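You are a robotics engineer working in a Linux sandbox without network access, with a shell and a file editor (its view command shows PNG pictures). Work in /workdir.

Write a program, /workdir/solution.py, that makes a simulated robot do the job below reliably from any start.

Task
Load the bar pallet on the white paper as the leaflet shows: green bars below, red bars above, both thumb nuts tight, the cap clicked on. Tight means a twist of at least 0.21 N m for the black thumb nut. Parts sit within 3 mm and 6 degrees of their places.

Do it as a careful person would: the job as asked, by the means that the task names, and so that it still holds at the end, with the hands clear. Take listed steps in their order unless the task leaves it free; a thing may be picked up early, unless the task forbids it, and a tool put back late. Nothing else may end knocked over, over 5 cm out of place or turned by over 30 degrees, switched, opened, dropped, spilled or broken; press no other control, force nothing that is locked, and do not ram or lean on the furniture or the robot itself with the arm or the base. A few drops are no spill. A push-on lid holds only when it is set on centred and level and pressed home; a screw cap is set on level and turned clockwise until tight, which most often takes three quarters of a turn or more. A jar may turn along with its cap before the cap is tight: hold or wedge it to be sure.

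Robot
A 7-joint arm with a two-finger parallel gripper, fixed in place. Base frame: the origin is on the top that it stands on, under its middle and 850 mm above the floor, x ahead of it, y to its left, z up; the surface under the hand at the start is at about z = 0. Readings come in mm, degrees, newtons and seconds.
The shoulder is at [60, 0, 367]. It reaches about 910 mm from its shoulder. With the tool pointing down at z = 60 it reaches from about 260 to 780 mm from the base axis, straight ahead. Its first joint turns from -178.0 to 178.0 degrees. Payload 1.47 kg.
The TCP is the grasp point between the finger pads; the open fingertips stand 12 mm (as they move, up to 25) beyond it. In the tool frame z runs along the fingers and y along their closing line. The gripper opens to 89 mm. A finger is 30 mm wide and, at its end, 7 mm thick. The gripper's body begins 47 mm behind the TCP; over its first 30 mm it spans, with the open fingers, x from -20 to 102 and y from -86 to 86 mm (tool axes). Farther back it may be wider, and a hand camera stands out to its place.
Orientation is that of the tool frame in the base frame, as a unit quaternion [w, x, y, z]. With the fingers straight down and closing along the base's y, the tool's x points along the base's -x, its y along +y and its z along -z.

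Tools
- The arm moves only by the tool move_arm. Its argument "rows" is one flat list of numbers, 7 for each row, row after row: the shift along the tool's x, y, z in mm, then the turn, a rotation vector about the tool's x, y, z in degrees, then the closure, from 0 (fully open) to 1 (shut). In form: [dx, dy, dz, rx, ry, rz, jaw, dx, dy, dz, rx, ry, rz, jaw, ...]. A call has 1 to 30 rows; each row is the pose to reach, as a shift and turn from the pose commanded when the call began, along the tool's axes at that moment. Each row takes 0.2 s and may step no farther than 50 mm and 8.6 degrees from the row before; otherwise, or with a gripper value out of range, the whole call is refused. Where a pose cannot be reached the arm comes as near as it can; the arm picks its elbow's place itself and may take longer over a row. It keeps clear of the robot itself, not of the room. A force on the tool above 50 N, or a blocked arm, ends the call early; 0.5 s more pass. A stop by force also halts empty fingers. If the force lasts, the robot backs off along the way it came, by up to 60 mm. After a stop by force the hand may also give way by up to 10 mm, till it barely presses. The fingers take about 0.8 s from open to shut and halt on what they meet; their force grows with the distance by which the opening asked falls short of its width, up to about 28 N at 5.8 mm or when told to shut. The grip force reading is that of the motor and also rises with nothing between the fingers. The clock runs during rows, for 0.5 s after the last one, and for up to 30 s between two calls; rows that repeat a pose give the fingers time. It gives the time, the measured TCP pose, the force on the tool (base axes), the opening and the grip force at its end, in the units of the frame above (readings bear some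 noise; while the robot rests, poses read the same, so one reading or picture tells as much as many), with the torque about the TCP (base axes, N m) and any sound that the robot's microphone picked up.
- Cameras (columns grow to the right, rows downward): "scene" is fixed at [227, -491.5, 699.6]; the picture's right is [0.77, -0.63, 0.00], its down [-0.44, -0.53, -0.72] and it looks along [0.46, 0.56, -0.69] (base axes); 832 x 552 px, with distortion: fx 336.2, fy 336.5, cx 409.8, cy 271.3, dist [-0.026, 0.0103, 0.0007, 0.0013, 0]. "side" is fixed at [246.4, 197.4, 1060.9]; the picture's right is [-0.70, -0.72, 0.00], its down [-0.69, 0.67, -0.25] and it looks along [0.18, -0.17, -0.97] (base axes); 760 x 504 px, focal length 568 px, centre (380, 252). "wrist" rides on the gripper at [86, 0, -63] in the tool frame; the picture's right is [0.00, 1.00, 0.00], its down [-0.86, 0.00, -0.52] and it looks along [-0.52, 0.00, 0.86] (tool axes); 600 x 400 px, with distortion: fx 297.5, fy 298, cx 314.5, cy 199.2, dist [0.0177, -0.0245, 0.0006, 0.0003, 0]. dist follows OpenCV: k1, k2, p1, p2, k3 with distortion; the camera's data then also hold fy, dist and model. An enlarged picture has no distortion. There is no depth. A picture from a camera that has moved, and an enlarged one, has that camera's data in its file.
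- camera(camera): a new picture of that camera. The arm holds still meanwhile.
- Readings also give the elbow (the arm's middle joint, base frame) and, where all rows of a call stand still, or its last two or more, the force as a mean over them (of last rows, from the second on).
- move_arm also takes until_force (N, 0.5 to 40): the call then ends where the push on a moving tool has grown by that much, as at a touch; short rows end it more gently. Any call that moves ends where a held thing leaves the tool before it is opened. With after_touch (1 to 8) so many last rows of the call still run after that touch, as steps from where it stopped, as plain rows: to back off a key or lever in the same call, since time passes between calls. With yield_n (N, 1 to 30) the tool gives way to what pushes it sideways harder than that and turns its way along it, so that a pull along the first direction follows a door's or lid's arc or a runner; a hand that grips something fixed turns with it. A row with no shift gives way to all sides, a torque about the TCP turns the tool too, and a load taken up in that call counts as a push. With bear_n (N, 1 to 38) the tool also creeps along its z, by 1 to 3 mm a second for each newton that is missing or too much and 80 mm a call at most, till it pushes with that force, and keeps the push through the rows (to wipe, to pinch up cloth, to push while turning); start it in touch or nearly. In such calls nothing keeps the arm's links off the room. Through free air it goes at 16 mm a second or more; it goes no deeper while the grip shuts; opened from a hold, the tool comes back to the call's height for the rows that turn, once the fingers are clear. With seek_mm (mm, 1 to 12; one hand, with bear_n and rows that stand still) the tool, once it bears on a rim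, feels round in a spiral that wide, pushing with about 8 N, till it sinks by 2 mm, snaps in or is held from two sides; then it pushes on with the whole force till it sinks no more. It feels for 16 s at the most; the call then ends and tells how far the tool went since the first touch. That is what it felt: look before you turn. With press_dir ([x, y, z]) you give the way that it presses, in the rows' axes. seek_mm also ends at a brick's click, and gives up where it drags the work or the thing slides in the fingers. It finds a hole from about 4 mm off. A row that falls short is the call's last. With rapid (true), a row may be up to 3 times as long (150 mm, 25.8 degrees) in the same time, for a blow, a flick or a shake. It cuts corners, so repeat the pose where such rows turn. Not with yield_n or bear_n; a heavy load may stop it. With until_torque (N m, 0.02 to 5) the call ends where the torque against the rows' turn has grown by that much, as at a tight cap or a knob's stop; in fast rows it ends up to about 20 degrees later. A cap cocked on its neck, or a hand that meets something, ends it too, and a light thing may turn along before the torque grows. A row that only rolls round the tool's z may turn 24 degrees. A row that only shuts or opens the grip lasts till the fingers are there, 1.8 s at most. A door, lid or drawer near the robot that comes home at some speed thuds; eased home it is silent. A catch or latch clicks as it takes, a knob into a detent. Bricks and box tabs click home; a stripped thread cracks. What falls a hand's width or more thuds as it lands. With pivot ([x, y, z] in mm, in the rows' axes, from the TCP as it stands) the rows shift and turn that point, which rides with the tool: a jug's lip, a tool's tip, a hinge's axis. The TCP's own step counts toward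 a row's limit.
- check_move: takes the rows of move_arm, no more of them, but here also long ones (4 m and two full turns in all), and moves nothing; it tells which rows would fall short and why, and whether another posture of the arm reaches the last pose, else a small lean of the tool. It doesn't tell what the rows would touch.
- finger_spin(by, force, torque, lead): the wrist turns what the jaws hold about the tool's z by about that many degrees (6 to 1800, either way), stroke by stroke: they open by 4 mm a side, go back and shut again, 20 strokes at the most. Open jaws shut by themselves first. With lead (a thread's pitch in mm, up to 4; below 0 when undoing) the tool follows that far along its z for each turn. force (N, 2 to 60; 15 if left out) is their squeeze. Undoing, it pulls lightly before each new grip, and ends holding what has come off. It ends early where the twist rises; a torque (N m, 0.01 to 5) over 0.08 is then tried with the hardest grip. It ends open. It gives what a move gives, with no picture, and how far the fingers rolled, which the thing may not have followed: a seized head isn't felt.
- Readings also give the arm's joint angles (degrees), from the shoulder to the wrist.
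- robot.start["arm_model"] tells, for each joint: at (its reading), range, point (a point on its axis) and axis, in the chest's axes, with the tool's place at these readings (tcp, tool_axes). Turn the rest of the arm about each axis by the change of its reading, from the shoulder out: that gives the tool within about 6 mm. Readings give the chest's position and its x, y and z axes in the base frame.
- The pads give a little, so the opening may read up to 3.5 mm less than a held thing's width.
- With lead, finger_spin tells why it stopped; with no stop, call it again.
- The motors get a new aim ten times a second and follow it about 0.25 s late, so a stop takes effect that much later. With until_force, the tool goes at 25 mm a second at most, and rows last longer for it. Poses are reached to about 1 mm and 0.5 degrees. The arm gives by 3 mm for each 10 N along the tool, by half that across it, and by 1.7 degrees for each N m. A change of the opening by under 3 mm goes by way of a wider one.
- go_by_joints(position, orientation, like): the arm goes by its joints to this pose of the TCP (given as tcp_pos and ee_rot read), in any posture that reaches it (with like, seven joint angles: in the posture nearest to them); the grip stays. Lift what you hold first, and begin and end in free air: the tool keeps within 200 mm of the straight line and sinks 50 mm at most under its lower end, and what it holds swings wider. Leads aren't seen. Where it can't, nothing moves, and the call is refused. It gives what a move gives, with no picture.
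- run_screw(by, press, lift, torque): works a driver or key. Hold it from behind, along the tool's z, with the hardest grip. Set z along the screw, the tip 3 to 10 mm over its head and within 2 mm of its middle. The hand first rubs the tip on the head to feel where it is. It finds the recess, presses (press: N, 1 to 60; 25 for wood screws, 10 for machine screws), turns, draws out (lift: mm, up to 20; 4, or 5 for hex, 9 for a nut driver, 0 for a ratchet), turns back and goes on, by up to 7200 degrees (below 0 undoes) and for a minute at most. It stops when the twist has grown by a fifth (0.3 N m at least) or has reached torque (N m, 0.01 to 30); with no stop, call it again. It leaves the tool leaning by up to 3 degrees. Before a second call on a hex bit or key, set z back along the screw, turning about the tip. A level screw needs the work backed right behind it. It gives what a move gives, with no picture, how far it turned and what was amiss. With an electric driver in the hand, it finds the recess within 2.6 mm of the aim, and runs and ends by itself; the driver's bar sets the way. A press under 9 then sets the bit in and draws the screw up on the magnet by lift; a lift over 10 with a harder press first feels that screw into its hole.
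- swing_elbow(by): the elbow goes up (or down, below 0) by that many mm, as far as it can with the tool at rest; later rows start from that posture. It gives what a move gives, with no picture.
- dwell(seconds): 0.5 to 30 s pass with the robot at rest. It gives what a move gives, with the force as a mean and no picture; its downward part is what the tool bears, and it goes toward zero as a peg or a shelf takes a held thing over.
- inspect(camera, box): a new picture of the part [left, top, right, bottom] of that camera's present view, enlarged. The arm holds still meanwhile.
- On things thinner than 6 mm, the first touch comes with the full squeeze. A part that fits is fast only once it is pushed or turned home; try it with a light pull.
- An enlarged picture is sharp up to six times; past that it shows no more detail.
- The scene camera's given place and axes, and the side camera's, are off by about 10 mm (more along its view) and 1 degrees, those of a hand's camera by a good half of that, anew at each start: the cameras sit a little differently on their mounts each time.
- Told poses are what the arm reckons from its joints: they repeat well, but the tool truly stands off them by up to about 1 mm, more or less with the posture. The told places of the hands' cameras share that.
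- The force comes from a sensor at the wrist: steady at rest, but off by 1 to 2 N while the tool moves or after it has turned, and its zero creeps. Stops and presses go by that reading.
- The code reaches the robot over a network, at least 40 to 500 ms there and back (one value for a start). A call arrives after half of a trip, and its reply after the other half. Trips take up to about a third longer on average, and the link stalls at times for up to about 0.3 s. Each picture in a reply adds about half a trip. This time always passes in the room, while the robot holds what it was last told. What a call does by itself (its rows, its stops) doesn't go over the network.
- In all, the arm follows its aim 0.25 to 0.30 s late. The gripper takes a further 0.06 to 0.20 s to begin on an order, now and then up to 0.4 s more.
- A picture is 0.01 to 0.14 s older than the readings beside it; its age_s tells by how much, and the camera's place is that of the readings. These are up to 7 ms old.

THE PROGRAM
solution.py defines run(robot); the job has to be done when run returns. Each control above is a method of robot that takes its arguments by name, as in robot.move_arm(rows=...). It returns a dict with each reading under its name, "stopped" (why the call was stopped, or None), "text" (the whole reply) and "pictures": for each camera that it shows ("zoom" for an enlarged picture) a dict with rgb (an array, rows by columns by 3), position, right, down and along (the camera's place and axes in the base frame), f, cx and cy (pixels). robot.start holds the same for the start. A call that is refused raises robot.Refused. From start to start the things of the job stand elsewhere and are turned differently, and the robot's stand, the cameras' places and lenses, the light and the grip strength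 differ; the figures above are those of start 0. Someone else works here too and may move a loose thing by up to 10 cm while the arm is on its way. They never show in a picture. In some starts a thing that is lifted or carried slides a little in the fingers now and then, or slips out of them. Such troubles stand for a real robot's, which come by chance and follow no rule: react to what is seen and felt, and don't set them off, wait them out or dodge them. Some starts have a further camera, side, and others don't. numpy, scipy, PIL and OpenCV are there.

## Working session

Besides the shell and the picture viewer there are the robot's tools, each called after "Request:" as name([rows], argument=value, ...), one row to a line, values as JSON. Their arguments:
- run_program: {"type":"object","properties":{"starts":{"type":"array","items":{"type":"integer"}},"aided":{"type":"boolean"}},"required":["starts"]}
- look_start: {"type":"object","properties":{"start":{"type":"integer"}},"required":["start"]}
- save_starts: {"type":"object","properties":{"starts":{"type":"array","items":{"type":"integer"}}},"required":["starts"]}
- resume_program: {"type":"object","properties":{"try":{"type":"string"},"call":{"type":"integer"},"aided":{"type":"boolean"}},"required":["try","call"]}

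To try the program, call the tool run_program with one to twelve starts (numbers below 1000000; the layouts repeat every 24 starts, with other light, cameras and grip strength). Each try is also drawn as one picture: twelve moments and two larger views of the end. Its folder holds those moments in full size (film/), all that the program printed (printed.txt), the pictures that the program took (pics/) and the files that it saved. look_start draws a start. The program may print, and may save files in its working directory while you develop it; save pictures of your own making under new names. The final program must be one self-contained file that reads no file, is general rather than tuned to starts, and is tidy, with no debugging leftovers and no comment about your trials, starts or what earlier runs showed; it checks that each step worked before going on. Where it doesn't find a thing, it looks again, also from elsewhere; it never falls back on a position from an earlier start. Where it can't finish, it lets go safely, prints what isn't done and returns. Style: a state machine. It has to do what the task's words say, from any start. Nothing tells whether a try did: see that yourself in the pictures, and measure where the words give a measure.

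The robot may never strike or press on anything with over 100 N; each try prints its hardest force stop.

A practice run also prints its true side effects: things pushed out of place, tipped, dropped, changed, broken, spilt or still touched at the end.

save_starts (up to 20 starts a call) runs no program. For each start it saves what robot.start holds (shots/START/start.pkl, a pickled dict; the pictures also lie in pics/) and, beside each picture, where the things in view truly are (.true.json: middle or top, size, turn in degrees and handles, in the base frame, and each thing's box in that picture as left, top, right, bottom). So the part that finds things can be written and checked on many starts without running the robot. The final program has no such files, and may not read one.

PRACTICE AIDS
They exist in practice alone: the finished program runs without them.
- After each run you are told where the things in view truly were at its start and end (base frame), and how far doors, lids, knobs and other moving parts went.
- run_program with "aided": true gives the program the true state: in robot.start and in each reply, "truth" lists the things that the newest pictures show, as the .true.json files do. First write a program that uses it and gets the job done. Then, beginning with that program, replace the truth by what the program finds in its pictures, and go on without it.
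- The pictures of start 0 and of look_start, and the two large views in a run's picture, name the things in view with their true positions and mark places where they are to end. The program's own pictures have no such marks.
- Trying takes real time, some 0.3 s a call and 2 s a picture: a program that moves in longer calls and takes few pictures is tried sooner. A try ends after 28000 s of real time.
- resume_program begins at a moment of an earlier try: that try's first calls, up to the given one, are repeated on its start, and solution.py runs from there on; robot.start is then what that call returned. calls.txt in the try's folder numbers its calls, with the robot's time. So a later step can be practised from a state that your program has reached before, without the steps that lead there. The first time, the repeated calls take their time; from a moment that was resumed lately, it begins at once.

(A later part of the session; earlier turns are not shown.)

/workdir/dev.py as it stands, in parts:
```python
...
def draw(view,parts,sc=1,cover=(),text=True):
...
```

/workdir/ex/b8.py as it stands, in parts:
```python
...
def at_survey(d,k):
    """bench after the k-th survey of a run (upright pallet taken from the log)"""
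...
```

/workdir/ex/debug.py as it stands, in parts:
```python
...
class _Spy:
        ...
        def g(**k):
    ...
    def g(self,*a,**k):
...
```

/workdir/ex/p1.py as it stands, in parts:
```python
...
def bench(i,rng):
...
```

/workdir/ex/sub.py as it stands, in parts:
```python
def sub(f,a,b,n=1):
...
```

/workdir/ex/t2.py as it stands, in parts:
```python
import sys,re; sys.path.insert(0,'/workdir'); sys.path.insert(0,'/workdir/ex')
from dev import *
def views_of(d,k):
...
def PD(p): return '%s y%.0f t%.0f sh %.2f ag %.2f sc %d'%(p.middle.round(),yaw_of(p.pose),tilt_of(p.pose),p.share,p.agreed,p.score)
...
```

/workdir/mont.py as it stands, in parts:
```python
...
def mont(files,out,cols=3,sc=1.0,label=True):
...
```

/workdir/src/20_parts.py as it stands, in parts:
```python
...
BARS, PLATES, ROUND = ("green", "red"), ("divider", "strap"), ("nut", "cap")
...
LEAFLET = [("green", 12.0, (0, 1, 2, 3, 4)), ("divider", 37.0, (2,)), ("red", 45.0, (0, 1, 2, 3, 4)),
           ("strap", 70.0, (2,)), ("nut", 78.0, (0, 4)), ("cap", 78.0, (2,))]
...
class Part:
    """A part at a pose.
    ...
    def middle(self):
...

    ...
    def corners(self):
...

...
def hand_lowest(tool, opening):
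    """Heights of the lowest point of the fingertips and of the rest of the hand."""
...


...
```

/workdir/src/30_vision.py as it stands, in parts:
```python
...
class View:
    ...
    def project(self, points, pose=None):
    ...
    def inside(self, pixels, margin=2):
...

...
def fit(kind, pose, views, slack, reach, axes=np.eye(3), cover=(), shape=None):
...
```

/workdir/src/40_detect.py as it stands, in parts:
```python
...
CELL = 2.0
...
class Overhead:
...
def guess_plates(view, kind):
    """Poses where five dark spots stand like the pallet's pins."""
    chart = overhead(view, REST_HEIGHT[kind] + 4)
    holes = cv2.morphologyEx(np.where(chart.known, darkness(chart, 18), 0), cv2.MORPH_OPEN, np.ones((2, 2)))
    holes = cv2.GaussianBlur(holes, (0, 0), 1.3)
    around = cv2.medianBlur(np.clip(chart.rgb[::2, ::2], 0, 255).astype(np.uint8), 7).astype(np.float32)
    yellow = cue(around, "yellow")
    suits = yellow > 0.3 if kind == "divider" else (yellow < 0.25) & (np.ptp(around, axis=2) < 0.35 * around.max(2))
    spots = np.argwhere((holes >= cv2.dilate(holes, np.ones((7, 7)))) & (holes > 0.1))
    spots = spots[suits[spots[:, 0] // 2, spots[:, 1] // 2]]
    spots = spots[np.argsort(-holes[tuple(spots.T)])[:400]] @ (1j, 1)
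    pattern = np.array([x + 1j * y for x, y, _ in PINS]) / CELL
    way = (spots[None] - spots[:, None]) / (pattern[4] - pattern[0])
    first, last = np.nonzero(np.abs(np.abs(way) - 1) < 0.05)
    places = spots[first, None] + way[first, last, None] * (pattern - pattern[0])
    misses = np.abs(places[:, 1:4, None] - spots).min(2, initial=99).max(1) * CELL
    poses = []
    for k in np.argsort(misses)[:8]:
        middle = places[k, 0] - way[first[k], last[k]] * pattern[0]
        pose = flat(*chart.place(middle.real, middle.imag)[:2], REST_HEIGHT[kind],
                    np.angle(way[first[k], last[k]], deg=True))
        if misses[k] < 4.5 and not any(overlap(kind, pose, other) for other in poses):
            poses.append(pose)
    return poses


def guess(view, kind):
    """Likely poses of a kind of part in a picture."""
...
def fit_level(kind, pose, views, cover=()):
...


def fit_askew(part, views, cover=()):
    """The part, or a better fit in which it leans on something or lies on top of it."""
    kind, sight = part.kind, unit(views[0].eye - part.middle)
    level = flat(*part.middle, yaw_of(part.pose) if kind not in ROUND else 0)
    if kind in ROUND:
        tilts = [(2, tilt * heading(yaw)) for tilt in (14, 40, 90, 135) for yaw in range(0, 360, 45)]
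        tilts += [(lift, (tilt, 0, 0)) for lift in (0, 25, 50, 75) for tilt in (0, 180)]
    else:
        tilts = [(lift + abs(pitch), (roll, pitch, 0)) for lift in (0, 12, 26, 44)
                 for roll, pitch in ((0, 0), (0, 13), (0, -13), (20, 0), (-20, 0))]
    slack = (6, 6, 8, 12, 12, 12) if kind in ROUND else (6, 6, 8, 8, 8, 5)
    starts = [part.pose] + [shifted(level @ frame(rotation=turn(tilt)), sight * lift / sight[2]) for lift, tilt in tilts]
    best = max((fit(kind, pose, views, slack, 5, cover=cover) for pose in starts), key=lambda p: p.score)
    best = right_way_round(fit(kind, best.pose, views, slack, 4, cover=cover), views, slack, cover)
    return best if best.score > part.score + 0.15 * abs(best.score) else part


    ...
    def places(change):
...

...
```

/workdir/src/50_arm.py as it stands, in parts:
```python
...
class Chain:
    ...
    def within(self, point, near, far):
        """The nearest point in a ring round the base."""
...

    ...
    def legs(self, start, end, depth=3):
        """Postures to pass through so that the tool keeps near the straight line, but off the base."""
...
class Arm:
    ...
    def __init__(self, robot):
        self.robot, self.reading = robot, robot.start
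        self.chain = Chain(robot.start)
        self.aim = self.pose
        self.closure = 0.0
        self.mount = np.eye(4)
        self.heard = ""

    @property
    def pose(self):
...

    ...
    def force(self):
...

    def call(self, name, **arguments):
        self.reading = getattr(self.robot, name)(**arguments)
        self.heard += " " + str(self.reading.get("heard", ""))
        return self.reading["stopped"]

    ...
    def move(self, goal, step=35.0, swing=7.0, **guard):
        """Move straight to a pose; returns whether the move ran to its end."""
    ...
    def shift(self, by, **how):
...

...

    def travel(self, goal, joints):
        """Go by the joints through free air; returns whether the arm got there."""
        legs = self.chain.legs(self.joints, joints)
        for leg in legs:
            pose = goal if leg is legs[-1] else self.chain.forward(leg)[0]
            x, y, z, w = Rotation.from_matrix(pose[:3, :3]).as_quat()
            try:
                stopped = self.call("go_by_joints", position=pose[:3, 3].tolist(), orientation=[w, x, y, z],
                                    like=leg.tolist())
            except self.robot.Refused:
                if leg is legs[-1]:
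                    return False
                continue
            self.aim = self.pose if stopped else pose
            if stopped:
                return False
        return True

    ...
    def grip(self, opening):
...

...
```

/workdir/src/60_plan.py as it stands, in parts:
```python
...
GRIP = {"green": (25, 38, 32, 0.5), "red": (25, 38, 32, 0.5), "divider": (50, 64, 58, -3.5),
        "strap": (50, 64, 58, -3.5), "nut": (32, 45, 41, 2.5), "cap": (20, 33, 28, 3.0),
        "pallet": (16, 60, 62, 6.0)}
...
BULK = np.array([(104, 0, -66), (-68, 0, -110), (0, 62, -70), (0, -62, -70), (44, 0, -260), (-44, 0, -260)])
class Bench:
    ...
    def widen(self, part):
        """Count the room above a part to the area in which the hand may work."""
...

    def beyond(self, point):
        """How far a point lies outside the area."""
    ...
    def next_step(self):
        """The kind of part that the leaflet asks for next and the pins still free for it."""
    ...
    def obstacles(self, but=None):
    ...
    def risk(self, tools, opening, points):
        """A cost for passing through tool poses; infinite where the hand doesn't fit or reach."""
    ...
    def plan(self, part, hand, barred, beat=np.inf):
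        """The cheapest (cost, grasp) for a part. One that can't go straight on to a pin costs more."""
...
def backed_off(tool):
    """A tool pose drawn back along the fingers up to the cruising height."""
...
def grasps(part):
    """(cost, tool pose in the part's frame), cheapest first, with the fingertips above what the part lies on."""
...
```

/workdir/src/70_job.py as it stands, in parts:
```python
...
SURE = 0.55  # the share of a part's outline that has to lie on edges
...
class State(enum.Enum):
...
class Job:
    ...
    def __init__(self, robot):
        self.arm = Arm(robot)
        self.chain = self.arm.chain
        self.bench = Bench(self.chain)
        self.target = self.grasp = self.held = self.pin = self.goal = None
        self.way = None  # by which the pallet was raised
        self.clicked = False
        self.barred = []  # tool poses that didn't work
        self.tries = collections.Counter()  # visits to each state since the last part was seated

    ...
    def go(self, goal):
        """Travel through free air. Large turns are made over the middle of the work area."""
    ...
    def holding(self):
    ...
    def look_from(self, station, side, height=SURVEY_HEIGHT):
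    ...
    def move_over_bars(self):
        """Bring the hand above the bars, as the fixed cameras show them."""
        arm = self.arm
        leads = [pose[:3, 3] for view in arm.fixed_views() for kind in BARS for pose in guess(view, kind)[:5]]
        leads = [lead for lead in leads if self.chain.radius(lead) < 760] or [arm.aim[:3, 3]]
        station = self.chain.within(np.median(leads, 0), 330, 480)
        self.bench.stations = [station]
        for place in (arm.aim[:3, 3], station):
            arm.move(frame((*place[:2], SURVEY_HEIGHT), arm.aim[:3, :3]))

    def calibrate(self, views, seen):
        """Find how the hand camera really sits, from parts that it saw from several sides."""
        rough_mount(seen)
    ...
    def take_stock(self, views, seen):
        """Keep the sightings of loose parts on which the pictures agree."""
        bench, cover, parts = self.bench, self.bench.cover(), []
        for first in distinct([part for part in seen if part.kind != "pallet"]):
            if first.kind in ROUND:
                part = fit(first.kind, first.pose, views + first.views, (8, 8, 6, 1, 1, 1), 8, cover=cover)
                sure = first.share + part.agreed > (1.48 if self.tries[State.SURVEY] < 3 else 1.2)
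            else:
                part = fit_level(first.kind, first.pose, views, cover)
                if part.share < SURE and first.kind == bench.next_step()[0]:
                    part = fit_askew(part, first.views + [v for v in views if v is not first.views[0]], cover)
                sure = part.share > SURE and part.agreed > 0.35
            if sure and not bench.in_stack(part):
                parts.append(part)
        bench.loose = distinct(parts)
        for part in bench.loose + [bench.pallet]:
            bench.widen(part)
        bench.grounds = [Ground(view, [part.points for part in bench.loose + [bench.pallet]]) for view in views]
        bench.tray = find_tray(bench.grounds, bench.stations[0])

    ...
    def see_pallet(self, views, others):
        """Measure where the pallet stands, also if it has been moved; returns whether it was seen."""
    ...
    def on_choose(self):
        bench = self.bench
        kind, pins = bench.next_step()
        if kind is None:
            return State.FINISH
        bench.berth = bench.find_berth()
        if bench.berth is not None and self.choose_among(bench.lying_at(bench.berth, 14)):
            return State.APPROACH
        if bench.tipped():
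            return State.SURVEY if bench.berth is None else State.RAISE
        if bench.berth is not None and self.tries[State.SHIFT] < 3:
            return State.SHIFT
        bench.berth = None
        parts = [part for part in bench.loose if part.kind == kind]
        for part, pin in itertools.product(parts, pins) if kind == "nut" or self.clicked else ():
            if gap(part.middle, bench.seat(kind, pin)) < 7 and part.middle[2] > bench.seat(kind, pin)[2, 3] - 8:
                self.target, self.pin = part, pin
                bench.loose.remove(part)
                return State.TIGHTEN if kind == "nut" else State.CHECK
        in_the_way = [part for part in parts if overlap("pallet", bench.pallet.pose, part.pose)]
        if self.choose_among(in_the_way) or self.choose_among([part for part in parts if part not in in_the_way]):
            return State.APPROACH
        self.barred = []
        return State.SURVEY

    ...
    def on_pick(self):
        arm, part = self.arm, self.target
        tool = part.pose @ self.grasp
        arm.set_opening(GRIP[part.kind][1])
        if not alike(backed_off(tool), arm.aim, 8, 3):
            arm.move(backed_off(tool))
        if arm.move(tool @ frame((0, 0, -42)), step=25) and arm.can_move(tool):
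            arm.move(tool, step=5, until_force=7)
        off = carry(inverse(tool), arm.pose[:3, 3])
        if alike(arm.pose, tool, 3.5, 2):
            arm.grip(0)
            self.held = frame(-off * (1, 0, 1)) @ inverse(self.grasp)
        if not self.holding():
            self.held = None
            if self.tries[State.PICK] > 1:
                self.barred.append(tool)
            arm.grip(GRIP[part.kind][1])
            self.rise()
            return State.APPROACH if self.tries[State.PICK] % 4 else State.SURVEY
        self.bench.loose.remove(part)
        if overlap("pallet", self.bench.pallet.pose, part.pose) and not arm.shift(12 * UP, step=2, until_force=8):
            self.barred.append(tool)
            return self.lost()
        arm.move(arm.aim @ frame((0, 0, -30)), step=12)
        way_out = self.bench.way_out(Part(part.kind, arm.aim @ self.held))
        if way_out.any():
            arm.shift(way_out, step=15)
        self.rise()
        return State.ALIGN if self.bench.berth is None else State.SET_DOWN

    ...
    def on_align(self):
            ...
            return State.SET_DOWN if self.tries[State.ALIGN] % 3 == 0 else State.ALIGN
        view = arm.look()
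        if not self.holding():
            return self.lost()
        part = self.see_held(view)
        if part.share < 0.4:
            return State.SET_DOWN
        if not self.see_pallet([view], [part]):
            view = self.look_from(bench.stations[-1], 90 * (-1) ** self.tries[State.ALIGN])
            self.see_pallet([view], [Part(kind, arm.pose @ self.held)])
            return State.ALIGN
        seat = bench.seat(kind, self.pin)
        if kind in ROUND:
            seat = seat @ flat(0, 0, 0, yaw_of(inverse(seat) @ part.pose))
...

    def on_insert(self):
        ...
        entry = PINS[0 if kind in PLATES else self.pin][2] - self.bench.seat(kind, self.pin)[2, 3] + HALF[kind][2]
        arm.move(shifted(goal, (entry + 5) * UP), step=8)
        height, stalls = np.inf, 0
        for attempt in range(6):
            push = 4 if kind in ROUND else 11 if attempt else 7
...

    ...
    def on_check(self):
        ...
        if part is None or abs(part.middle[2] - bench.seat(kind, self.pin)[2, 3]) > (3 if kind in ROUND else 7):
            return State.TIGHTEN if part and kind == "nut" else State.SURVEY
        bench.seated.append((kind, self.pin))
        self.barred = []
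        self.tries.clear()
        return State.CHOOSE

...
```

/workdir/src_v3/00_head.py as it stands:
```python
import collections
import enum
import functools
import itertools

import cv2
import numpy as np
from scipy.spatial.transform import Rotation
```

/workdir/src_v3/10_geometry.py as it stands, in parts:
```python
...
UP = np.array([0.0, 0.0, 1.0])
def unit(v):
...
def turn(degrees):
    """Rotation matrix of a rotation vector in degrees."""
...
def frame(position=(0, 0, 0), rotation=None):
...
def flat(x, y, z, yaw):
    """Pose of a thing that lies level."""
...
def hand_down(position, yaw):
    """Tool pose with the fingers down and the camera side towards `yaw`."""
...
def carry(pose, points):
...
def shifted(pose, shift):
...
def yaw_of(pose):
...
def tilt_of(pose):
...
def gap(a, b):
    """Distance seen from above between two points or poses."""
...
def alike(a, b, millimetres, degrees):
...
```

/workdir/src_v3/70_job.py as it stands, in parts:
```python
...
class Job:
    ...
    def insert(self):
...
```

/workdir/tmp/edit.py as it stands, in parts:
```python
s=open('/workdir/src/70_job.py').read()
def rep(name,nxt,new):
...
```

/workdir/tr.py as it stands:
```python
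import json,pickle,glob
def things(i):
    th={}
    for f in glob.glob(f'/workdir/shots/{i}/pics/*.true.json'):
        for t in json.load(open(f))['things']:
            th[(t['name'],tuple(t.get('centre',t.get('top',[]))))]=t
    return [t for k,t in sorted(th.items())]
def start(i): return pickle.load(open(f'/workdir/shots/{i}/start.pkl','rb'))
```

View /workdir/tmp/a.png

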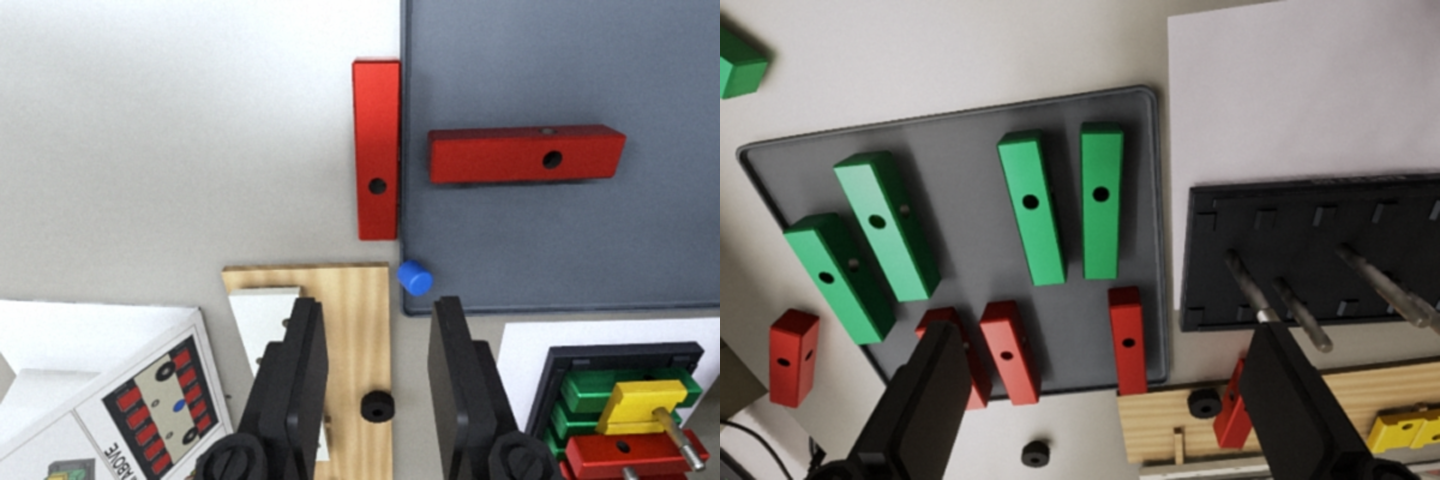

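```bash
cd /workdir; cat ex/sub.py
cat > tmp/e1.py <<'E'
import sys; sys.path.insert(0,'/workdir/ex')
from sub import *
A='/workdir/src/50_arm.py'; J='/workdir/src/70_job.py'; D='/workdir/src/40_detect.py'; H='/workdir/src/00_head.py'
sub(H,'import itertools\n','import itertools\nimport re\n')
sub(A,'''        self.heard = ""
''','''        self.latched = False  # whether the cap was last heard to snap on rather than to pop off
''')
sub(A,'''        self.heard += " " + str(self.reading.get("heard", ""))
''','''        for sound in re.findall("snap|click|pop", str(self.reading.get("heard"))):
            self.latched = sound != "pop"
''')
sub(A,'''    def travel(self, goal, joints):
''','''    def travel(self, goal, joints, again=True):
''')
sub(A,'''                if leg is legs[-1]:
                    return False
                continue
''','''                if leg is not legs[-1]:
                    continue
                # Folded up near its base, the arm may find no way at all.
                unfolded = frame(self.chain.within(self.aim[:3, 3] + 20 * UP, 310, np.inf), self.aim[:3, :3])
                return again and gap(unfolded, self.aim) > 20 and self.move(unfolded) and self.travel(goal, joints, False)
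''')
sub(J,'''        self.clicked = False
''','')
sub(J,'''if kind == "nut" or self.clicked else''','''if kind == "nut" or self.arm.latched else''')
sub(J,'''        arm = self.arm
        arm.heard = ""
        for push in (24, 32, 39):
            arm.move(shifted(self.goal, -14 * UP), step=2, until_force=push)
            if "snap" in arm.heard or "click" in arm.heard:
                self.clicked = True
                arm.shift((arm.pose[2, 3] - arm.aim[2, 3]) * UP)
                return State.CHECK
            arm.shift(3 * UP)
''','''        arm = self.arm
        for push in (24, 32, 36):
            if not arm.latched:
                arm.move(shifted(self.goal, -14 * UP), step=2, until_force=push)
            if arm.latched:
                return State.CHECK
            arm.shift(8 * UP if arm.force[2] > 10 else 3 * UP)
''')
sub(J,'''        arm.move(shifted(goal, (entry + 5) * UP), step=8)
        height, stalls = np.inf, 0
''','''        arm.move(shifted(goal, (entry + 5) * UP), step=8)
        height, stalls, arm.latched = np.inf, 0, False
''')
sub(J,'''            return State.TIGHTEN if part and kind == "nut" else State.SURVEY
''','''            return State.TIGHTEN if part and kind == "nut" else State.SURVEY
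        if kind == "cap" and not arm.latched:
            return State.SURVEY
''')
sub(J,'''            view = self.look_from(bench.stations[-1], 90 * (-1) ** self.tries[State.ALIGN])
            self.see_pallet([view], [Part(kind, arm.pose @ self.held)])
            return State.ALIGN
''','''            view = self.look_from(bench.stations[-1], 90 * (-1) ** self.tries[State.ALIGN], 300)
            if not (self.see_pallet([view], [Part(kind, arm.pose @ self.held)])
                    and self.go(shifted(hover, 20 * UP)) and self.holding()):
                return State.ALIGN
''')
sub(J,'''            arm.move(tool, step=5, until_force=7)
        off =''','''            if not arm.move(tool, step=5, until_force=7) and alike(arm.pose, tool, 10, 2):
                # The shoulder of a finger may have landed on a neighbour.
                arm.grip(GRIP[part.kind][0] + 2)
                arm.move(tool, step=3, until_force=7)
        off =''')
sub(D,'''    misses = np.abs(places[:, 1:4, None] - spots).min(2, initial=99).max(1) * CELL
    poses = []
''','''    # A plate that leans shows its two inner holes off their places, both by the same step.
    step = np.array([min(spots - place, key=abs) for place in places[:, 1]])
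    misses = CELL * np.max([np.abs(step) / 3, *np.abs(np.array([places[:, 2], places[:, 3] + step])[..., None] - spots)
                           .min(2, initial=99)], 0)
    poses = []
''')
E
python3 tmp/e1.py; cat > ex/v11.py <<'E'
import sys,time; sys.path.insert(0,'/workdir'); sys.path.insert(0,'/workdir/ex')
from t2 import *
for k in (1,2,4,5,6):
  V=views_of('021_start56',k); seen=[]
  for v in V:
    p=np.array([498,306,12.]); t=time.time()
    G=guess(v,'strap'); t=time.time()-t; F=[fit_level('strap',g,[v]) for g in G]
    print(k,v.tool[:3,3].round(),v.inside(v.project(p),20),[(g[:2,3].round().tolist(),round(yaw_of(g)),round(f.share,2)) for g,f in zip(G,F)],'%.2f'%t)
    seen+=[f for f in F if f.share>0.3]
  for first in sorted(seen,key=lambda p:-p.share)[:2]:
    part=fit_level('strap',first.pose,V); a=fit_askew(part,first.views+[v for v in V if v is not first.views[0]])
    print('    ',PD(part),'->',PD(a))
E
python3 ex/v11.py
```

```text
def sub(f,a,b,n=1):
    f='/workdir/src/'+f.replace('src/',''); s=open(f).read(); assert s.count(a)>=1,(f,a); assert n==0 or s.count(a)==1,('many',f,a); open(f,'w').write(s.replace(a,b))
def between(f,a,b,new):
    """replace from the start of a up to the start of b"""
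    f='/workdir/src/'+f.replace('src/',''); s=open(f).read(); i=s.index(a); j=s.index(b,i+1) if b else len(s); open(f,'w').write(s[:i]+new+s[j:])
1 [436. -44. 380.] True [] 0.06
1 [436. -43. 380.] True [] 0.04
1 [288. 444. 380.] True [] 0.03
1 [288. 444. 210.] True [] 0.02
1 [287. 446. 210.] True [] 0.02
1 [287. 445. 380.] True [] 0.05
2 [436. -43. 380.] False [] 0.05
2 [436. -43. 380.] True [] 0.05
2 [322. 200. 381.] True [] 0.04
2 [322. 199. 211.] True [([259.0, 160.0], 130, np.float64(0.1))] 0.03
2 [322. 200. 210.] True [] 0.03
2 [322. 199. 380.] True [([698.0, -335.0], -23, np.float64(0.48))] 0.06
     [ 698. -336.   20.] y-23 t0 sh 0.52 ag 0.41 sc -10 -> [ 674. -302.   47.] y-23 t23 sh 0.55 ag 0.48 sc 11
4 [436. -43. 380.] False [] 0.04
4 [436. -43. 380.] True [] 0.05
4 [324. 198. 380.] True [([552.0, 321.0], 98, np.float64(0.31))] 0.04
4 [324. 198. 210.] True [] 0.03
4 [323. 198. 210.] True [] 0.03
4 [324. 199. 380.] True [] 0.06
     [553. 315.  21.] y98 t0 sh 0.31 ag 0.24 sc -237 -> [551. 319.  24.] y97 t21 sh 0.40 ag 0.29 sc -165
5 [436. -43. 380.] True [] 0.05
5 [436. -43. 380.] True [] 0.04
5 [324. 198. 380.] True [] 0.04
5 [324. 198. 210.] True [] 0.03
5 [324. 198. 210.] False [] 0.03
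5 [324. 198. 380.] False [] 0.04
6 [436. -43. 380.] False [] 0.04
6 [436. -43. 380.] True [] 0.05
6 [324. 198. 380.] True [([-11.0, 595.0], 93, np.float64(0.31))] 0.04
6 [324. 198. 210.] True [] 0.03
6 [324. 198. 210.] False [] 0.03
6 [324. 198. 380.] False [] 0.05
     [ -9. 591.  19.] y94 t0 sh 0.38 ag 0.35 sc -23 -> [ 10. 556.  45.] y94 t18 sh 0.41 ag 0.33 sc -15Traceback (most recent call last):
  File "/workdir/tmp/e1.py", line 4, in <module>
    sub(H,'import itertools\n','import itertools\nimport re\n')
    ~~~^^^^^^^^^^^^^^^^^^^^^^^^^^^^^^^^^^^^^^^^^^^^^^^^^^^^^^^^
  File "/workdir/ex/sub.py", line 2, in sub
    f='/workdir/src/'+f.replace('src/',''); s=open(f).read(); assert s.count(a)>=1,(f,a); assert n==0 or s.count(a)==1,('many',f,a); open(f,'w').write(s.replace(a,b))
                                              ~~~~^^^
FileNotFoundError: [Errno 2] No such file or directory: '/workdir/src//workdir/00_head.py'
```

```bash
cd /workdir; sed -i "s#'/workdir/src/\([0-9]\)#'\1#g" tmp/e1.py; python3 tmp/e1.py; python3 ex/v11.py
```

```text
1 [436. -44. 380.] True [([502.0, 307.0], 135, np.float64(0.41))] 0.06
1 [436. -43. 380.] True [] 0.05
1 [288. 444. 380.] True [([500.0, 309.0], 135, np.float64(0.35)), ([777.0, 845.0], 155, np.float64(0.46))] 0.05
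1 [288. 444. 210.] True [] 0.03
1 [287. 446. 210.] True [] 0.03
1 [287. 445. 380.] True [([501.0, 312.0], 136, np.float64(0.5))] 0.06
     [500. 308.  18.] y136 t0 sh 0.62 ag 0.46 sc 57 -> [498. 306.  12.] y135 t20 sh 1.00 ag 0.94 sc 947
     [776. 848.  20.] y152 t0 sh 0.49 ag 0.49 sc 17 -> [725. 805.  56.] y154 t12 sh 0.58 ag 0.58 sc 39
2 [436. -43. 380.] False [([705.0, -350.0], -28, np.float64(0.43))] 0.06
2 [436. -43. 380.] True [([285.0, 183.0], -49, np.float64(0.26)), ([502.0, 305.0], 135, np.float64(0.66))] 0.07
2 [322. 200. 381.] True [([499.0, 308.0], 136, np.float64(0.39))] 0.06
2 [322. 199. 211.] True [([259.0, 160.0], 130, np.float64(0.1))] 0.03
2 [322. 200. 210.] True [([498.0, 309.0], 136, np.float64(0.32))] 0.04
2 [322. 199. 380.] True [([500.0, 309.0], 135, np.float64(0.45)), ([755.0, -346.0], 125, np.float64(0.38))] 0.08
     [500. 308.  18.] y136 t0 sh 0.65 ag 0.45 sc 38 -> [499. 307.  22.] y136 t32 sh 0.62 ag 0.51 sc 156
     [500. 309.  18.] y136 t0 sh 0.64 ag 0.44 sc 24 -> [499. 307.  22.] y136 t32 sh 0.61 ag 0.50 sc 135
4 [436. -43. 380.] False [] 0.05
4 [436. -43. 380.] True [([502.0, 305.0], 135, np.float64(0.64))] 0.06
4 [324. 198. 380.] True [([502.0, 307.0], 135, np.float64(0.36)), ([552.0, 321.0], 98, np.float64(0.31)), ([11.0, 575.0], -16, np.float64(0.42))] 0.06
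4 [324. 198. 210.] True [] 0.03
4 [323. 198. 210.] True [([497.0, 309.0], 135, np.float64(0.33))] 0.04
4 [324. 199. 380.] True [([500.0, 309.0], 135, np.float64(0.42))] 0.08
     [500. 308.  19.] y135 t0 sh 0.54 ag 0.39 sc -59 -> [499. 306.  22.] y136 t32 sh 0.63 ag 0.50 sc 148
     [ 12. 574.  20.] y-14 t0 sh 0.48 ag 0.40 sc 10 -> [ 15. 573.  23.] y-13 t6 sh 0.53 ag 0.42 sc 22
5 [436. -43. 380.] True [([504.0, 305.0], 135, np.float64(0.4))] 0.05
5 [436. -43. 380.] True [] 0.05
5 [324. 198. 380.] True [([499.0, 307.0], 135, np.float64(0.59)), ([428.0, 495.0], -33, np.float64(0.41))] 0.06
5 [324. 198. 210.] True [([497.0, 306.0], 136, np.float64(0.57))] 0.03
5 [324. 198. 210.] False [] 0.03
5 [324. 198. 380.] False [] 0.05
     [501. 308.  17.] y136 t0 sh 0.68 ag 0.54 sc 160 -> [501. 308.  17.] y136 t0 sh 0.68 ag 0.54 sc 160
     [501. 308.  16.] y136 t0 sh 0.67 ag 0.54 sc 156 -> [499. 306.  10.] y135 t19 sh 1.00 ag 0.98 sc 670
6 [436. -43. 380.] False [] 0.05
6 [436. -43. 380.] True [([502.0, 304.0], 135, np.float64(0.65))] 0.06
6 [324. 198. 380.] True [([501.0, 307.0], 135, np.float64(0.49)), ([6.0, 522.0], 124, np.float64(0.41))] 0.06
6 [324. 198. 210.] True [([499.0, 304.0], 136, np.float64(0.6))] 0.03
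6 [324. 198. 210.] False [] 0.03
6 [324. 198. 380.] False [] 0.06
     [501. 308.  17.] y136 t0 sh 0.66 ag 0.52 sc 131 -> [501. 308.  17.] y136 t0 sh 0.66 ag 0.52 sc 131
     [501. 308.  17.] y136 t0 sh 0.66 ag 0.52 sc 131 -> [502. 309.  16.] y136 t1 sh 0.67 ag 0.56 sc 166
```

```bash
cd /workdir; grep -hE "^    (strap|divider)" runs/01[6-9]*/log.txt runs/02*/log.txt | awk '{print $1, $(NF-1), $NF, $(NF-2)}' | sort -k1,1 -k2,2n | awk '{a[$1]=a[$1]" "$2"/"$3} END{for(k in a) print k, a[k]}' | cut -c1-900; grep -E "^    (strap|divider)" runs/01[6-9]*/log.txt runs/02*/log.txt | awk '$(NF-1)<0.8' | cut -c1-120
```

```text
divider  0.77/0.75 0.83/0.76 0.83/0.79 0.84/0.71 0.84/0.75 0.84/0.76 0.84/0.78 0.84/0.8 0.85/0.77 0.85/0.78 0.86/0.73 0.86/0.75 0.86/0.77 0.86/0.79 0.86/0.8 0.86/0.8 0.86/0.81 0.87/0.76 0.87/0.8 0.87/0.81 0.87/0.83 0.88/0.62 0.88/0.77 0.88/0.78 0.88/0.8 0.88/0.82 0.88/0.84 0.88/0.85 0.88/0.85 0.89/0.81 0.89/0.83 0.89/0.83 0.89/0.83 0.89/0.83 0.89/0.85 0.89/0.86 0.89/0.87 0.9/0.74 0.9/0.81 0.9/0.81 0.91/0.75 0.91/0.79 0.91/0.82 0.91/0.84 0.91/0.85 0.92/0.76 0.92/0.82 0.92/0.83 0.93/0.8 0.94/0.81 0.94/0.84 0.94/0.86 0.94/0.92 0.95/0.7 0.95/0.81 0.95/0.83 0.95/0.88 0.95/0.88 0.95/0.9 0.95/0.92 0.96/0.78 0.96/0.8 0.96/0.81 0.96/0.81 0.96/0.82 0.96/0.83 0.96/0.84 0.96/0.86 0.96/0.88 0.96/0.89 0.96/0.93 0.97/0.76 0.97/0.83 0.97/0.83 0.97/0.86 0.97/0.88 0.97/0.92 0.97/0.93 0.98/0.85 0.98/0.86 0.98/0.87 0.98/0.88 0.98/0.88 0.98/0.94 0.98/0.94 0.99/0.86 0.99/0.86 0.99/0.86 0.99/0.86 0.99/0.86 0.9
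strap  0.57/0.42 0.74/0.58 0.74/0.71 0.83/0.78 0.83/0.78 0.85/0.42 0.86/0.8 0.86/0.81 0.87/0.82 0.88/0.72 0.88/0.78 0.88/0.81 0.88/0.82 0.89/0.66 0.89/0.85 0.9/0.83 0.9/0.84 0.9/0.87 0.91/0.83 0.92/0.87 0.92/0.88 0.93/0.86 0.93/0.86 0.93/0.87 0.93/0.88 0.93/0.88 0.93/0.88 0.94/0.73 0.94/0.74 0.94/0.81 0.94/0.85 0.94/0.86 0.94/0.87 0.94/0.87 0.94/0.87 0.94/0.87 0.94/0.9 0.94/0.91 0.95/0.83 0.95/0.84 0.95/0.85 0.95/0.85 0.95/0.86 0.95/0.86 0.95/0.86 0.95/0.86 0.95/0.87 0.95/0.87 0.95/0.87 0.96/0.83 0.96/0.84 0.96/0.84 0.96/0.85 0.96/0.87 0.96/0.87 0.96/0.88 0.97/0.81 0.97/0.83 0.97/0.89 0.97/0.89 0.97/0.92 0.98/0.55 0.98/0.85 0.98/0.87 0.98/0.88 0.98/0.88 0.99/0.77 0.99/0.83 0.99/0.85 0.99/0.86 0.99/0.87 0.99/0.87 0.99/0.88 0.99/0.88 0.99/0.88 0.99/0.89 0.99/0.9 1.0/0.84 1.0/0.85 1.0/0.85 1.0/0.86 1.0/0.87 1.0/0.88 1.0/0.89 1.0/0.93 1.0/0.94 1.0/0.94 1.0/0.94 1.0/0.95 1.0/0.95 1.0/0.95 1.0
runs/018_start25/log.txt:    strap [523.2 101.2  21. ] y89.5 t0.7 0.74 0.71
runs/020_start23/log.txt:    strap [576.1 432.6  23.1] y91.8 t0.3 0.57 0.42
runs/020_start6/log.txt:    strap [471.3 256.6  18.3] y133.3 t0.3 0.74 0.58
runs/021_start52/log.txt:    divider [510.3 615.5  19.1] y89.9 t0.4 0.77 0.75
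```

```bash
cd /workdir; cat > tmp/e2.py <<'E'
import sys; sys.path.insert(0,'/workdir/ex')
from sub import *
J='70_job.py'; D='40_detect.py'
sub(D,"for lift in (0, 12, 26, 44)","for lift in (-7, 0, 12, 26, 44)")
sub(J,'''                if part.share < SURE and first.kind == bench.next_step()[0]:
                    part = fit_askew(part, first.views + [v for v in views if v is not first.views[0]], cover)
                sure = part.share > SURE and part.agreed > 0.35
''','''                if part.share < 0.85 if first.kind in PLATES else part.share < SURE and first.kind == bench.next_step()[0]:
                    part = fit_askew(part, first.views + [v for v in views if v is not first.views[0]], cover)
                sure = part.share > (0.7 if first.kind in PLATES else SURE) and part.agreed > 0.35
''')
E
python3 tmp/e2.py; python3 ex/v11.py | grep -- "->"; cat > ex/v12.py <<'E'
import sys,time; sys.path.insert(0,'/workdir'); sys.path.insert(0,'/workdir/ex')
from b8 import *
from t2 import PD
b,V=at_survey('021_start56',4)
s=fit_askew(fit_level('strap',flat(500,308,20,135),V),V); print(PD(s), s.pose[:3,2].round(2))
print('area',b.area.round().tolist())
b.loose.append(s); b.widen(s)
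b.seated=[(k,p) for k,_,pins in LEAFLET[:3] for p in pins]
print('area',b.area.round().tolist())
G=grasps(s); print(len(G))
pts=b.obstacles(s)
for c,g in G[:14]:
    t=s.pose@g; h=backed_off(t)
    print(round(c,1),t[:3,3].round(),round(yaw_of(t)),round(180-tilt_of(t)),'out',[round(max(b.beyond(p) for p in carry(x,BULK))) for x in (t,h)],'low',np.round(hand_lowest(t,50),1),round(s.corners[:,2].min(),1),'risk',b.risk([t,h],64,pts))
print(b.plan(s,hand_down((300,200,165),0),[]))
ims=[draw(v,[s]) for v in V[1:]]
mont(ims[:4],'tmp/a.png',2,1.2)
E
python3 ex/v12.py
```

```text
     [500. 308.  18.] y136 t0 sh 0.62 ag 0.46 sc 57 -> [498. 306.  12.] y135 t20 sh 1.00 ag 0.94 sc 947
     [776. 848.  20.] y152 t0 sh 0.49 ag 0.49 sc 17 -> [725. 805.  56.] y154 t12 sh 0.58 ag 0.58 sc 39
     [500. 308.  18.] y136 t0 sh 0.65 ag 0.45 sc 38 -> [499. 307.  22.] y136 t32 sh 0.62 ag 0.51 sc 156
     [500. 309.  18.] y136 t0 sh 0.64 ag 0.44 sc 24 -> [498. 306.  10.] y135 t20 sh 1.00 ag 0.96 sc 997
     [500. 308.  19.] y135 t0 sh 0.54 ag 0.39 sc -59 -> [499. 306.  22.] y136 t32 sh 0.63 ag 0.50 sc 148
     [ 12. 574.  20.] y-14 t0 sh 0.48 ag 0.40 sc 10 -> [ 15. 573.  23.] y-13 t6 sh 0.53 ag 0.42 sc 22
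     [501. 308.  17.] y136 t0 sh 0.68 ag 0.54 sc 160 -> [499. 306.  10.] y135 t19 sh 1.00 ag 0.98 sc 670
     [501. 308.  16.] y136 t0 sh 0.67 ag 0.54 sc 156 -> [499. 306.  10.] y135 t19 sh 1.00 ag 0.98 sc 670
     [501. 308.  17.] y136 t0 sh 0.66 ag 0.52 sc 131 -> [501. 308.  17.] y136 t0 sh 0.66 ag 0.52 sc 131
     [501. 308.  17.] y136 t0 sh 0.66 ag 0.52 sc 131 -> [502. 309.  16.] y136 t1 sh 0.67 ag 0.56 sc 166
[499. 306.  21.] y136 t27 sh 0.51 ag 0.43 sc 36 [-0.31 -0.34  0.89]
area [[632.0, 109.0], [632.0, 111.0], [632.0, 113.0], [631.0, 115.0], [630.0, 117.0], [629.0, 119.0], [628.0, 120.0], [626.0, 122.0], [624.0, 123.0], [622.0, 124.0], [438.0, 200.0], [121.0, 321.0], [119.0, 322.0], [116.0, 321.0], [114.0, 320.0], [112.0, 319.0], [110.0, 317.0], [109.0, 314.0], [60.0, 0.0], [283.0, 22.0], [620.0, 94.0], [622.0, 95.0], [624.0, 96.0], [626.0, 97.0], [628.0, 98.0], [629.0, 100.0], [630.0, 101.0], [631.0, 103.0], [632.0, 105.0], [632.0, 107.0]]
area [[632.0, 109.0], [632.0, 111.0], [632.0, 113.0], [595.0, 247.0], [437.0, 400.0], [116.0, 321.0], [114.0, 320.0], [112.0, 319.0], [110.0, 317.0], [109.0, 314.0], [60.0, 0.0], [283.0, 22.0], [620.0, 94.0], [622.0, 95.0], [624.0, 96.0], [626.0, 97.0], [628.0, 98.0], [629.0, 100.0], [630.0, 101.0], [631.0, 103.0], [632.0, 105.0], [632.0, 107.0]]
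162
8.2 [493. 300.  41.] 136 27 out [-9, -72] low [ 6.5 21.6] 4.9 risk 6.358376929090635
8.2 [493. 300.  41.] -44 27 out [-9, -72] low [ 6.5 21.6] 4.9 risk 5.343088576889821
8.8 [486. 307.  41.] -44 27 out [-9, -72] low [ 6.5 21.6] 4.9 risk 5.463352937069119
8.8 [486. 307.  41.] 136 27 out [-9, -66] low [ 6.5 21.6] 4.9 risk 6.403793215631557
9.1 [500. 293.  41.] 136 27 out [-9, -72] low [ 6.5 21.6] 4.9 risk 6.290780984989896
9.1 [500. 293.  41.] -44 27 out [-9, -72] low [ 6.5 21.6] 4.9 risk 5.209924600024715
9.4 [479. 314.  41.] -44 27 out [-9, -72] low [ 6.5 21.6] 4.9 risk 5.571397803840204
9.4 [479. 314.  41.] 136 27 out [-9, -57] low [ 6.5 21.6] 4.9 risk 6.4246642925865345
9.6 [491. 302.  42.] -47 28 out [-9, -71] low [ 6.5 21.4] 4.9 risk 4.219454562264264
9.6 [491. 302.  42.] 133 28 out [-9, -48] low [ 6.5 21.4] 4.9 risk 4.220812907832142
9.9 [471. 321.  41.] 136 27 out [-9, -49] low [ 6.5 21.6] 4.9 risk 6.415218681878423
9.9 [471. 321.  41.] -44 27 out [-9, -72] low [ 6.5 21.6] 4.9 risk 5.667611250647442
10.0 [507. 286.  41.] 136 27 out [-9, -70] low [ 6.5 21.6] 4.9 risk 6.201916100441295
10.0 [507. 286.  41.] -44 27 out [-9, -70] low [ 6.5 21.6] 4.9 risk 5.062937592898387
(np.float64(14.33948631817012), array([[-1.  ,  0.  , -0.  ,  0.04],
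       [ 0.  ,  1.  , -0.  , -1.33],
       [-0.  ,  0.  , -1.  , 21.74],
       [ 0.  ,  0.  ,  0.  ,  1.  ]]))
```

```bash
cd /workdir; cat > ex/v13.py <<'E'
import sys,time; sys.path.insert(0,'/workdir'); sys.path.insert(0,'/workdir/ex')
from t2 import *
def askew(part, views, reach, lifts, rolls, cover=()):
    kind, sight = part.kind, unit(views[0].eye - part.middle)
    level = flat(*part.middle, yaw_of(part.pose))
    tilts = [(lift + abs(pitch), (roll, pitch, 0)) for lift in lifts for roll, pitch in rolls]
    slack = (6, 6, 8, 8, 8, 5)
    starts = [part.pose] + [shifted(level @ frame(rotation=turn(tilt)), sight * lift / sight[2]) for lift, tilt in tilts]
    best = max((fit(kind, pose, views, slack, reach, cover=cover) for pose in starts), key=lambda p: p.score)
    return fit(kind, best.pose, views, slack, 4, cover=cover)
R=((0, 0), (0, 13), (0, -13), (20, 0), (-20, 0))
for k in (2,4,6):
  V=views_of('021_start56',k); seen=[]
  for v in V:
    seen+=[f for f in [fit_level('strap',g,[v]) for g in guess(v,'strap')] if f.share>0.3 and gap(f.middle,(498,306))<30]
  for first in sorted(seen,key=lambda p:-p.share)[:3]:
    part=fit_level('strap',first.pose,V); W=first.views+[v for v in V if v is not first.views[0]]
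    out=[]
    for reach,lifts in ((5,(-7,0,12,26,44)),(8,(-7,0,12,26,44)),(8,(0,12,26,44)),(11,(0,12,26,44))):
        t=time.time(); a=askew(part,W,reach,lifts,R); out.append('%.2f t%d z%d %.1fs'%(a.share,tilt_of(a.pose),a.middle[2],time.time()-t))
    print(k,out,a.pose[:3,2].round(2))
E
python3 ex/v13.py
```

```text
2 ['0.62 t32 z21 2.1s', '1.00 t19 z10 1.8s', '1.00 t19 z10 1.3s', '1.00 t19 z10 1.4s'] [0.24 0.24 0.94]
2 ['1.00 t19 z10 1.7s', '1.00 t19 z10 1.8s', '0.62 t29 z13 1.5s', '1.00 t19 z10 1.4s'] [0.24 0.24 0.94]
2 ['0.62 t29 z13 1.6s', '1.00 t19 z10 1.6s', '0.62 t29 z13 1.4s', '1.00 t19 z10 1.6s'] [0.24 0.24 0.94]
4 ['0.63 t31 z22 1.8s', '1.00 t19 z10 1.8s', '1.00 t19 z10 1.4s', '1.00 t19 z10 1.5s'] [0.24 0.24 0.94]
4 ['0.57 t29 z14 1.8s', '1.00 t19 z10 1.9s', '0.57 t29 z14 1.8s', '1.00 t19 z10 1.9s'] [0.24 0.24 0.94]
4 ['0.57 t29 z14 2.1s', '1.00 t19 z10 2.3s', '0.57 t29 z14 1.8s', '1.00 t19 z10 1.8s'] [0.24 0.24 0.94]
6 ['0.67 t2 z16 1.9s', '1.00 t19 z9 1.9s', '1.00 t19 z9 1.6s', '1.00 t19 z9 1.7s'] [0.23 0.23 0.94]
6 ['0.67 t1 z15 1.9s', '1.00 t19 z9 2.1s', '1.00 t19 z9 1.7s', '1.00 t19 z9 1.7s'] [0.23 0.23 0.94]
6 ['0.67 t2 z15 1.9s', '0.79 t19 z17 1.9s', '0.79 t19 z17 1.6s', '0.69 t1 z15 1.6s'] [ 0.   -0.03  1.  ]
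```

```bash
cd /workdir; python3 - <<'E'
import sys; sys.path.insert(0,'/workdir/ex')
from sub import *
sub('40_detect.py',"    best = max((fit(kind, pose, views, slack, 5, cover=cover) for pose in starts), key=lambda p: p.score)\n","    best = max((fit(kind, pose, views, slack, 9 if kind in PLATES else 5, cover=cover) for pose in starts),\n               key=lambda p: p.score)\n")
E
python3 ex/v12.py
```

```text
[499. 306.  10.] y135 t20 sh 1.00 ag 0.97 sc 1031 [0.24 0.24 0.94]
area [[632.0, 109.0], [632.0, 111.0], [632.0, 113.0], [631.0, 115.0], [630.0, 117.0], [629.0, 119.0], [628.0, 120.0], [626.0, 122.0], [624.0, 123.0], [622.0, 124.0], [438.0, 200.0], [121.0, 321.0], [119.0, 322.0], [116.0, 321.0], [114.0, 320.0], [112.0, 319.0], [110.0, 317.0], [109.0, 314.0], [60.0, 0.0], [283.0, 22.0], [620.0, 94.0], [622.0, 95.0], [624.0, 96.0], [626.0, 97.0], [628.0, 98.0], [629.0, 100.0], [630.0, 101.0], [631.0, 103.0], [632.0, 105.0], [632.0, 107.0]]
area [[632.0, 109.0], [632.0, 111.0], [632.0, 113.0], [595.0, 247.0], [438.0, 401.0], [116.0, 321.0], [114.0, 320.0], [112.0, 319.0], [110.0, 317.0], [109.0, 314.0], [60.0, 0.0], [283.0, 22.0], [620.0, 94.0], [622.0, 95.0], [624.0, 96.0], [626.0, 97.0], [628.0, 98.0], [629.0, 100.0], [630.0, 101.0], [631.0, 103.0], [632.0, 105.0], [632.0, 107.0]]
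162
6.6 [503. 311.  31.] -45 20 out [69, 116] low [-1.  15.8] -1.8 risk inf
6.6 [503. 311.  31.] 135 20 out [69, 116] low [-1.  15.8] -1.8 risk inf
7.3 [496. 318.  31.] -45 20 out [69, 116] low [-1.  15.8] -1.8 risk inf
7.3 [496. 318.  31.] 135 20 out [69, 116] low [-1.  15.8] -1.8 risk inf
7.3 [510. 304.  31.] -45 20 out [69, 116] low [-1.  15.8] -1.8 risk inf
7.3 [510. 304.  31.] 135 20 out [69, 116] low [-1.  15.8] -1.8 risk inf
8.0 [489. 325.  31.] -45 20 out [69, 116] low [-1.  15.8] -1.8 risk inf
8.0 [489. 325.  31.] 135 20 out [69, 116] low [-1.  15.8] -1.8 risk inf
8.0 [517. 297.  31.] 135 20 out [69, 116] low [-1.  15.8] -1.8 risk inf
8.0 [517. 297.  31.] -45 20 out [69, 116] low [-1.  15.8] -1.8 risk inf
8.5 [501. 313.  33.] -42 21 out [70, 117] low [-1.  15.6] -1.8 risk inf
8.5 [501. 313.  33.] 138 21 out [70, 117] low [-1.  15.6] -1.8 risk inf
8.5 [505. 309.  33.] 133 21 out [70, 117] low [-1.  15.6] -1.8 risk inf
8.5 [505. 309.  33.] -47 21 out [70, 117] low [-1.  15.6] -1.8 risk inf
(inf, None)
```

```bash
cd /workdir; python3 - <<'E'
import sys,json; sys.path.insert(0,'/workdir')
from tr import *
import glob
for i in (8,6,12):
    T=things(i)
    print(i,type(T))
    for t in (T.values() if isinstance(T,dict) else T):
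        s=json.dumps({k:v for k,v in t.items() if k not in('box','handles')})
        if any(w in s for w in('leaf','strap','board','stand')): print('  ',s[:220])
E
```

```text
8 <class 'list'>
   {"name": "white strap", "centre": [498.0, 306.0, 12.0], "size": [220.0, 50.0, 8.0], "yaw": -45.0, "tilt": 20, "foot_top_z": [0.0, 24.0]}
6 <class 'list'>
   {"name": "white strap", "centre": [472.0, 259.0, 20.0], "size": [220.0, 50.0, 8.0], "yaw": -47.0, "tilt": 0, "foot_top_z": [16.0, 24.0]}
12 <class 'list'>
   {"name": "pallet leaflet", "centre": [541.0, 459.0, 133.0], "size": [420.0, 193.0, 265.0], "yaw": -57.0, "tilt": 0, "foot_top_z": [0.0, 265.0]}
   {"name": "white strap", "centre": [458.0, 267.0, 20.0], "size": [220.0, 50.0, 8.0], "yaw": -45.0, "tilt": 0, "foot_top_z": [16.0, 24.0]}
```

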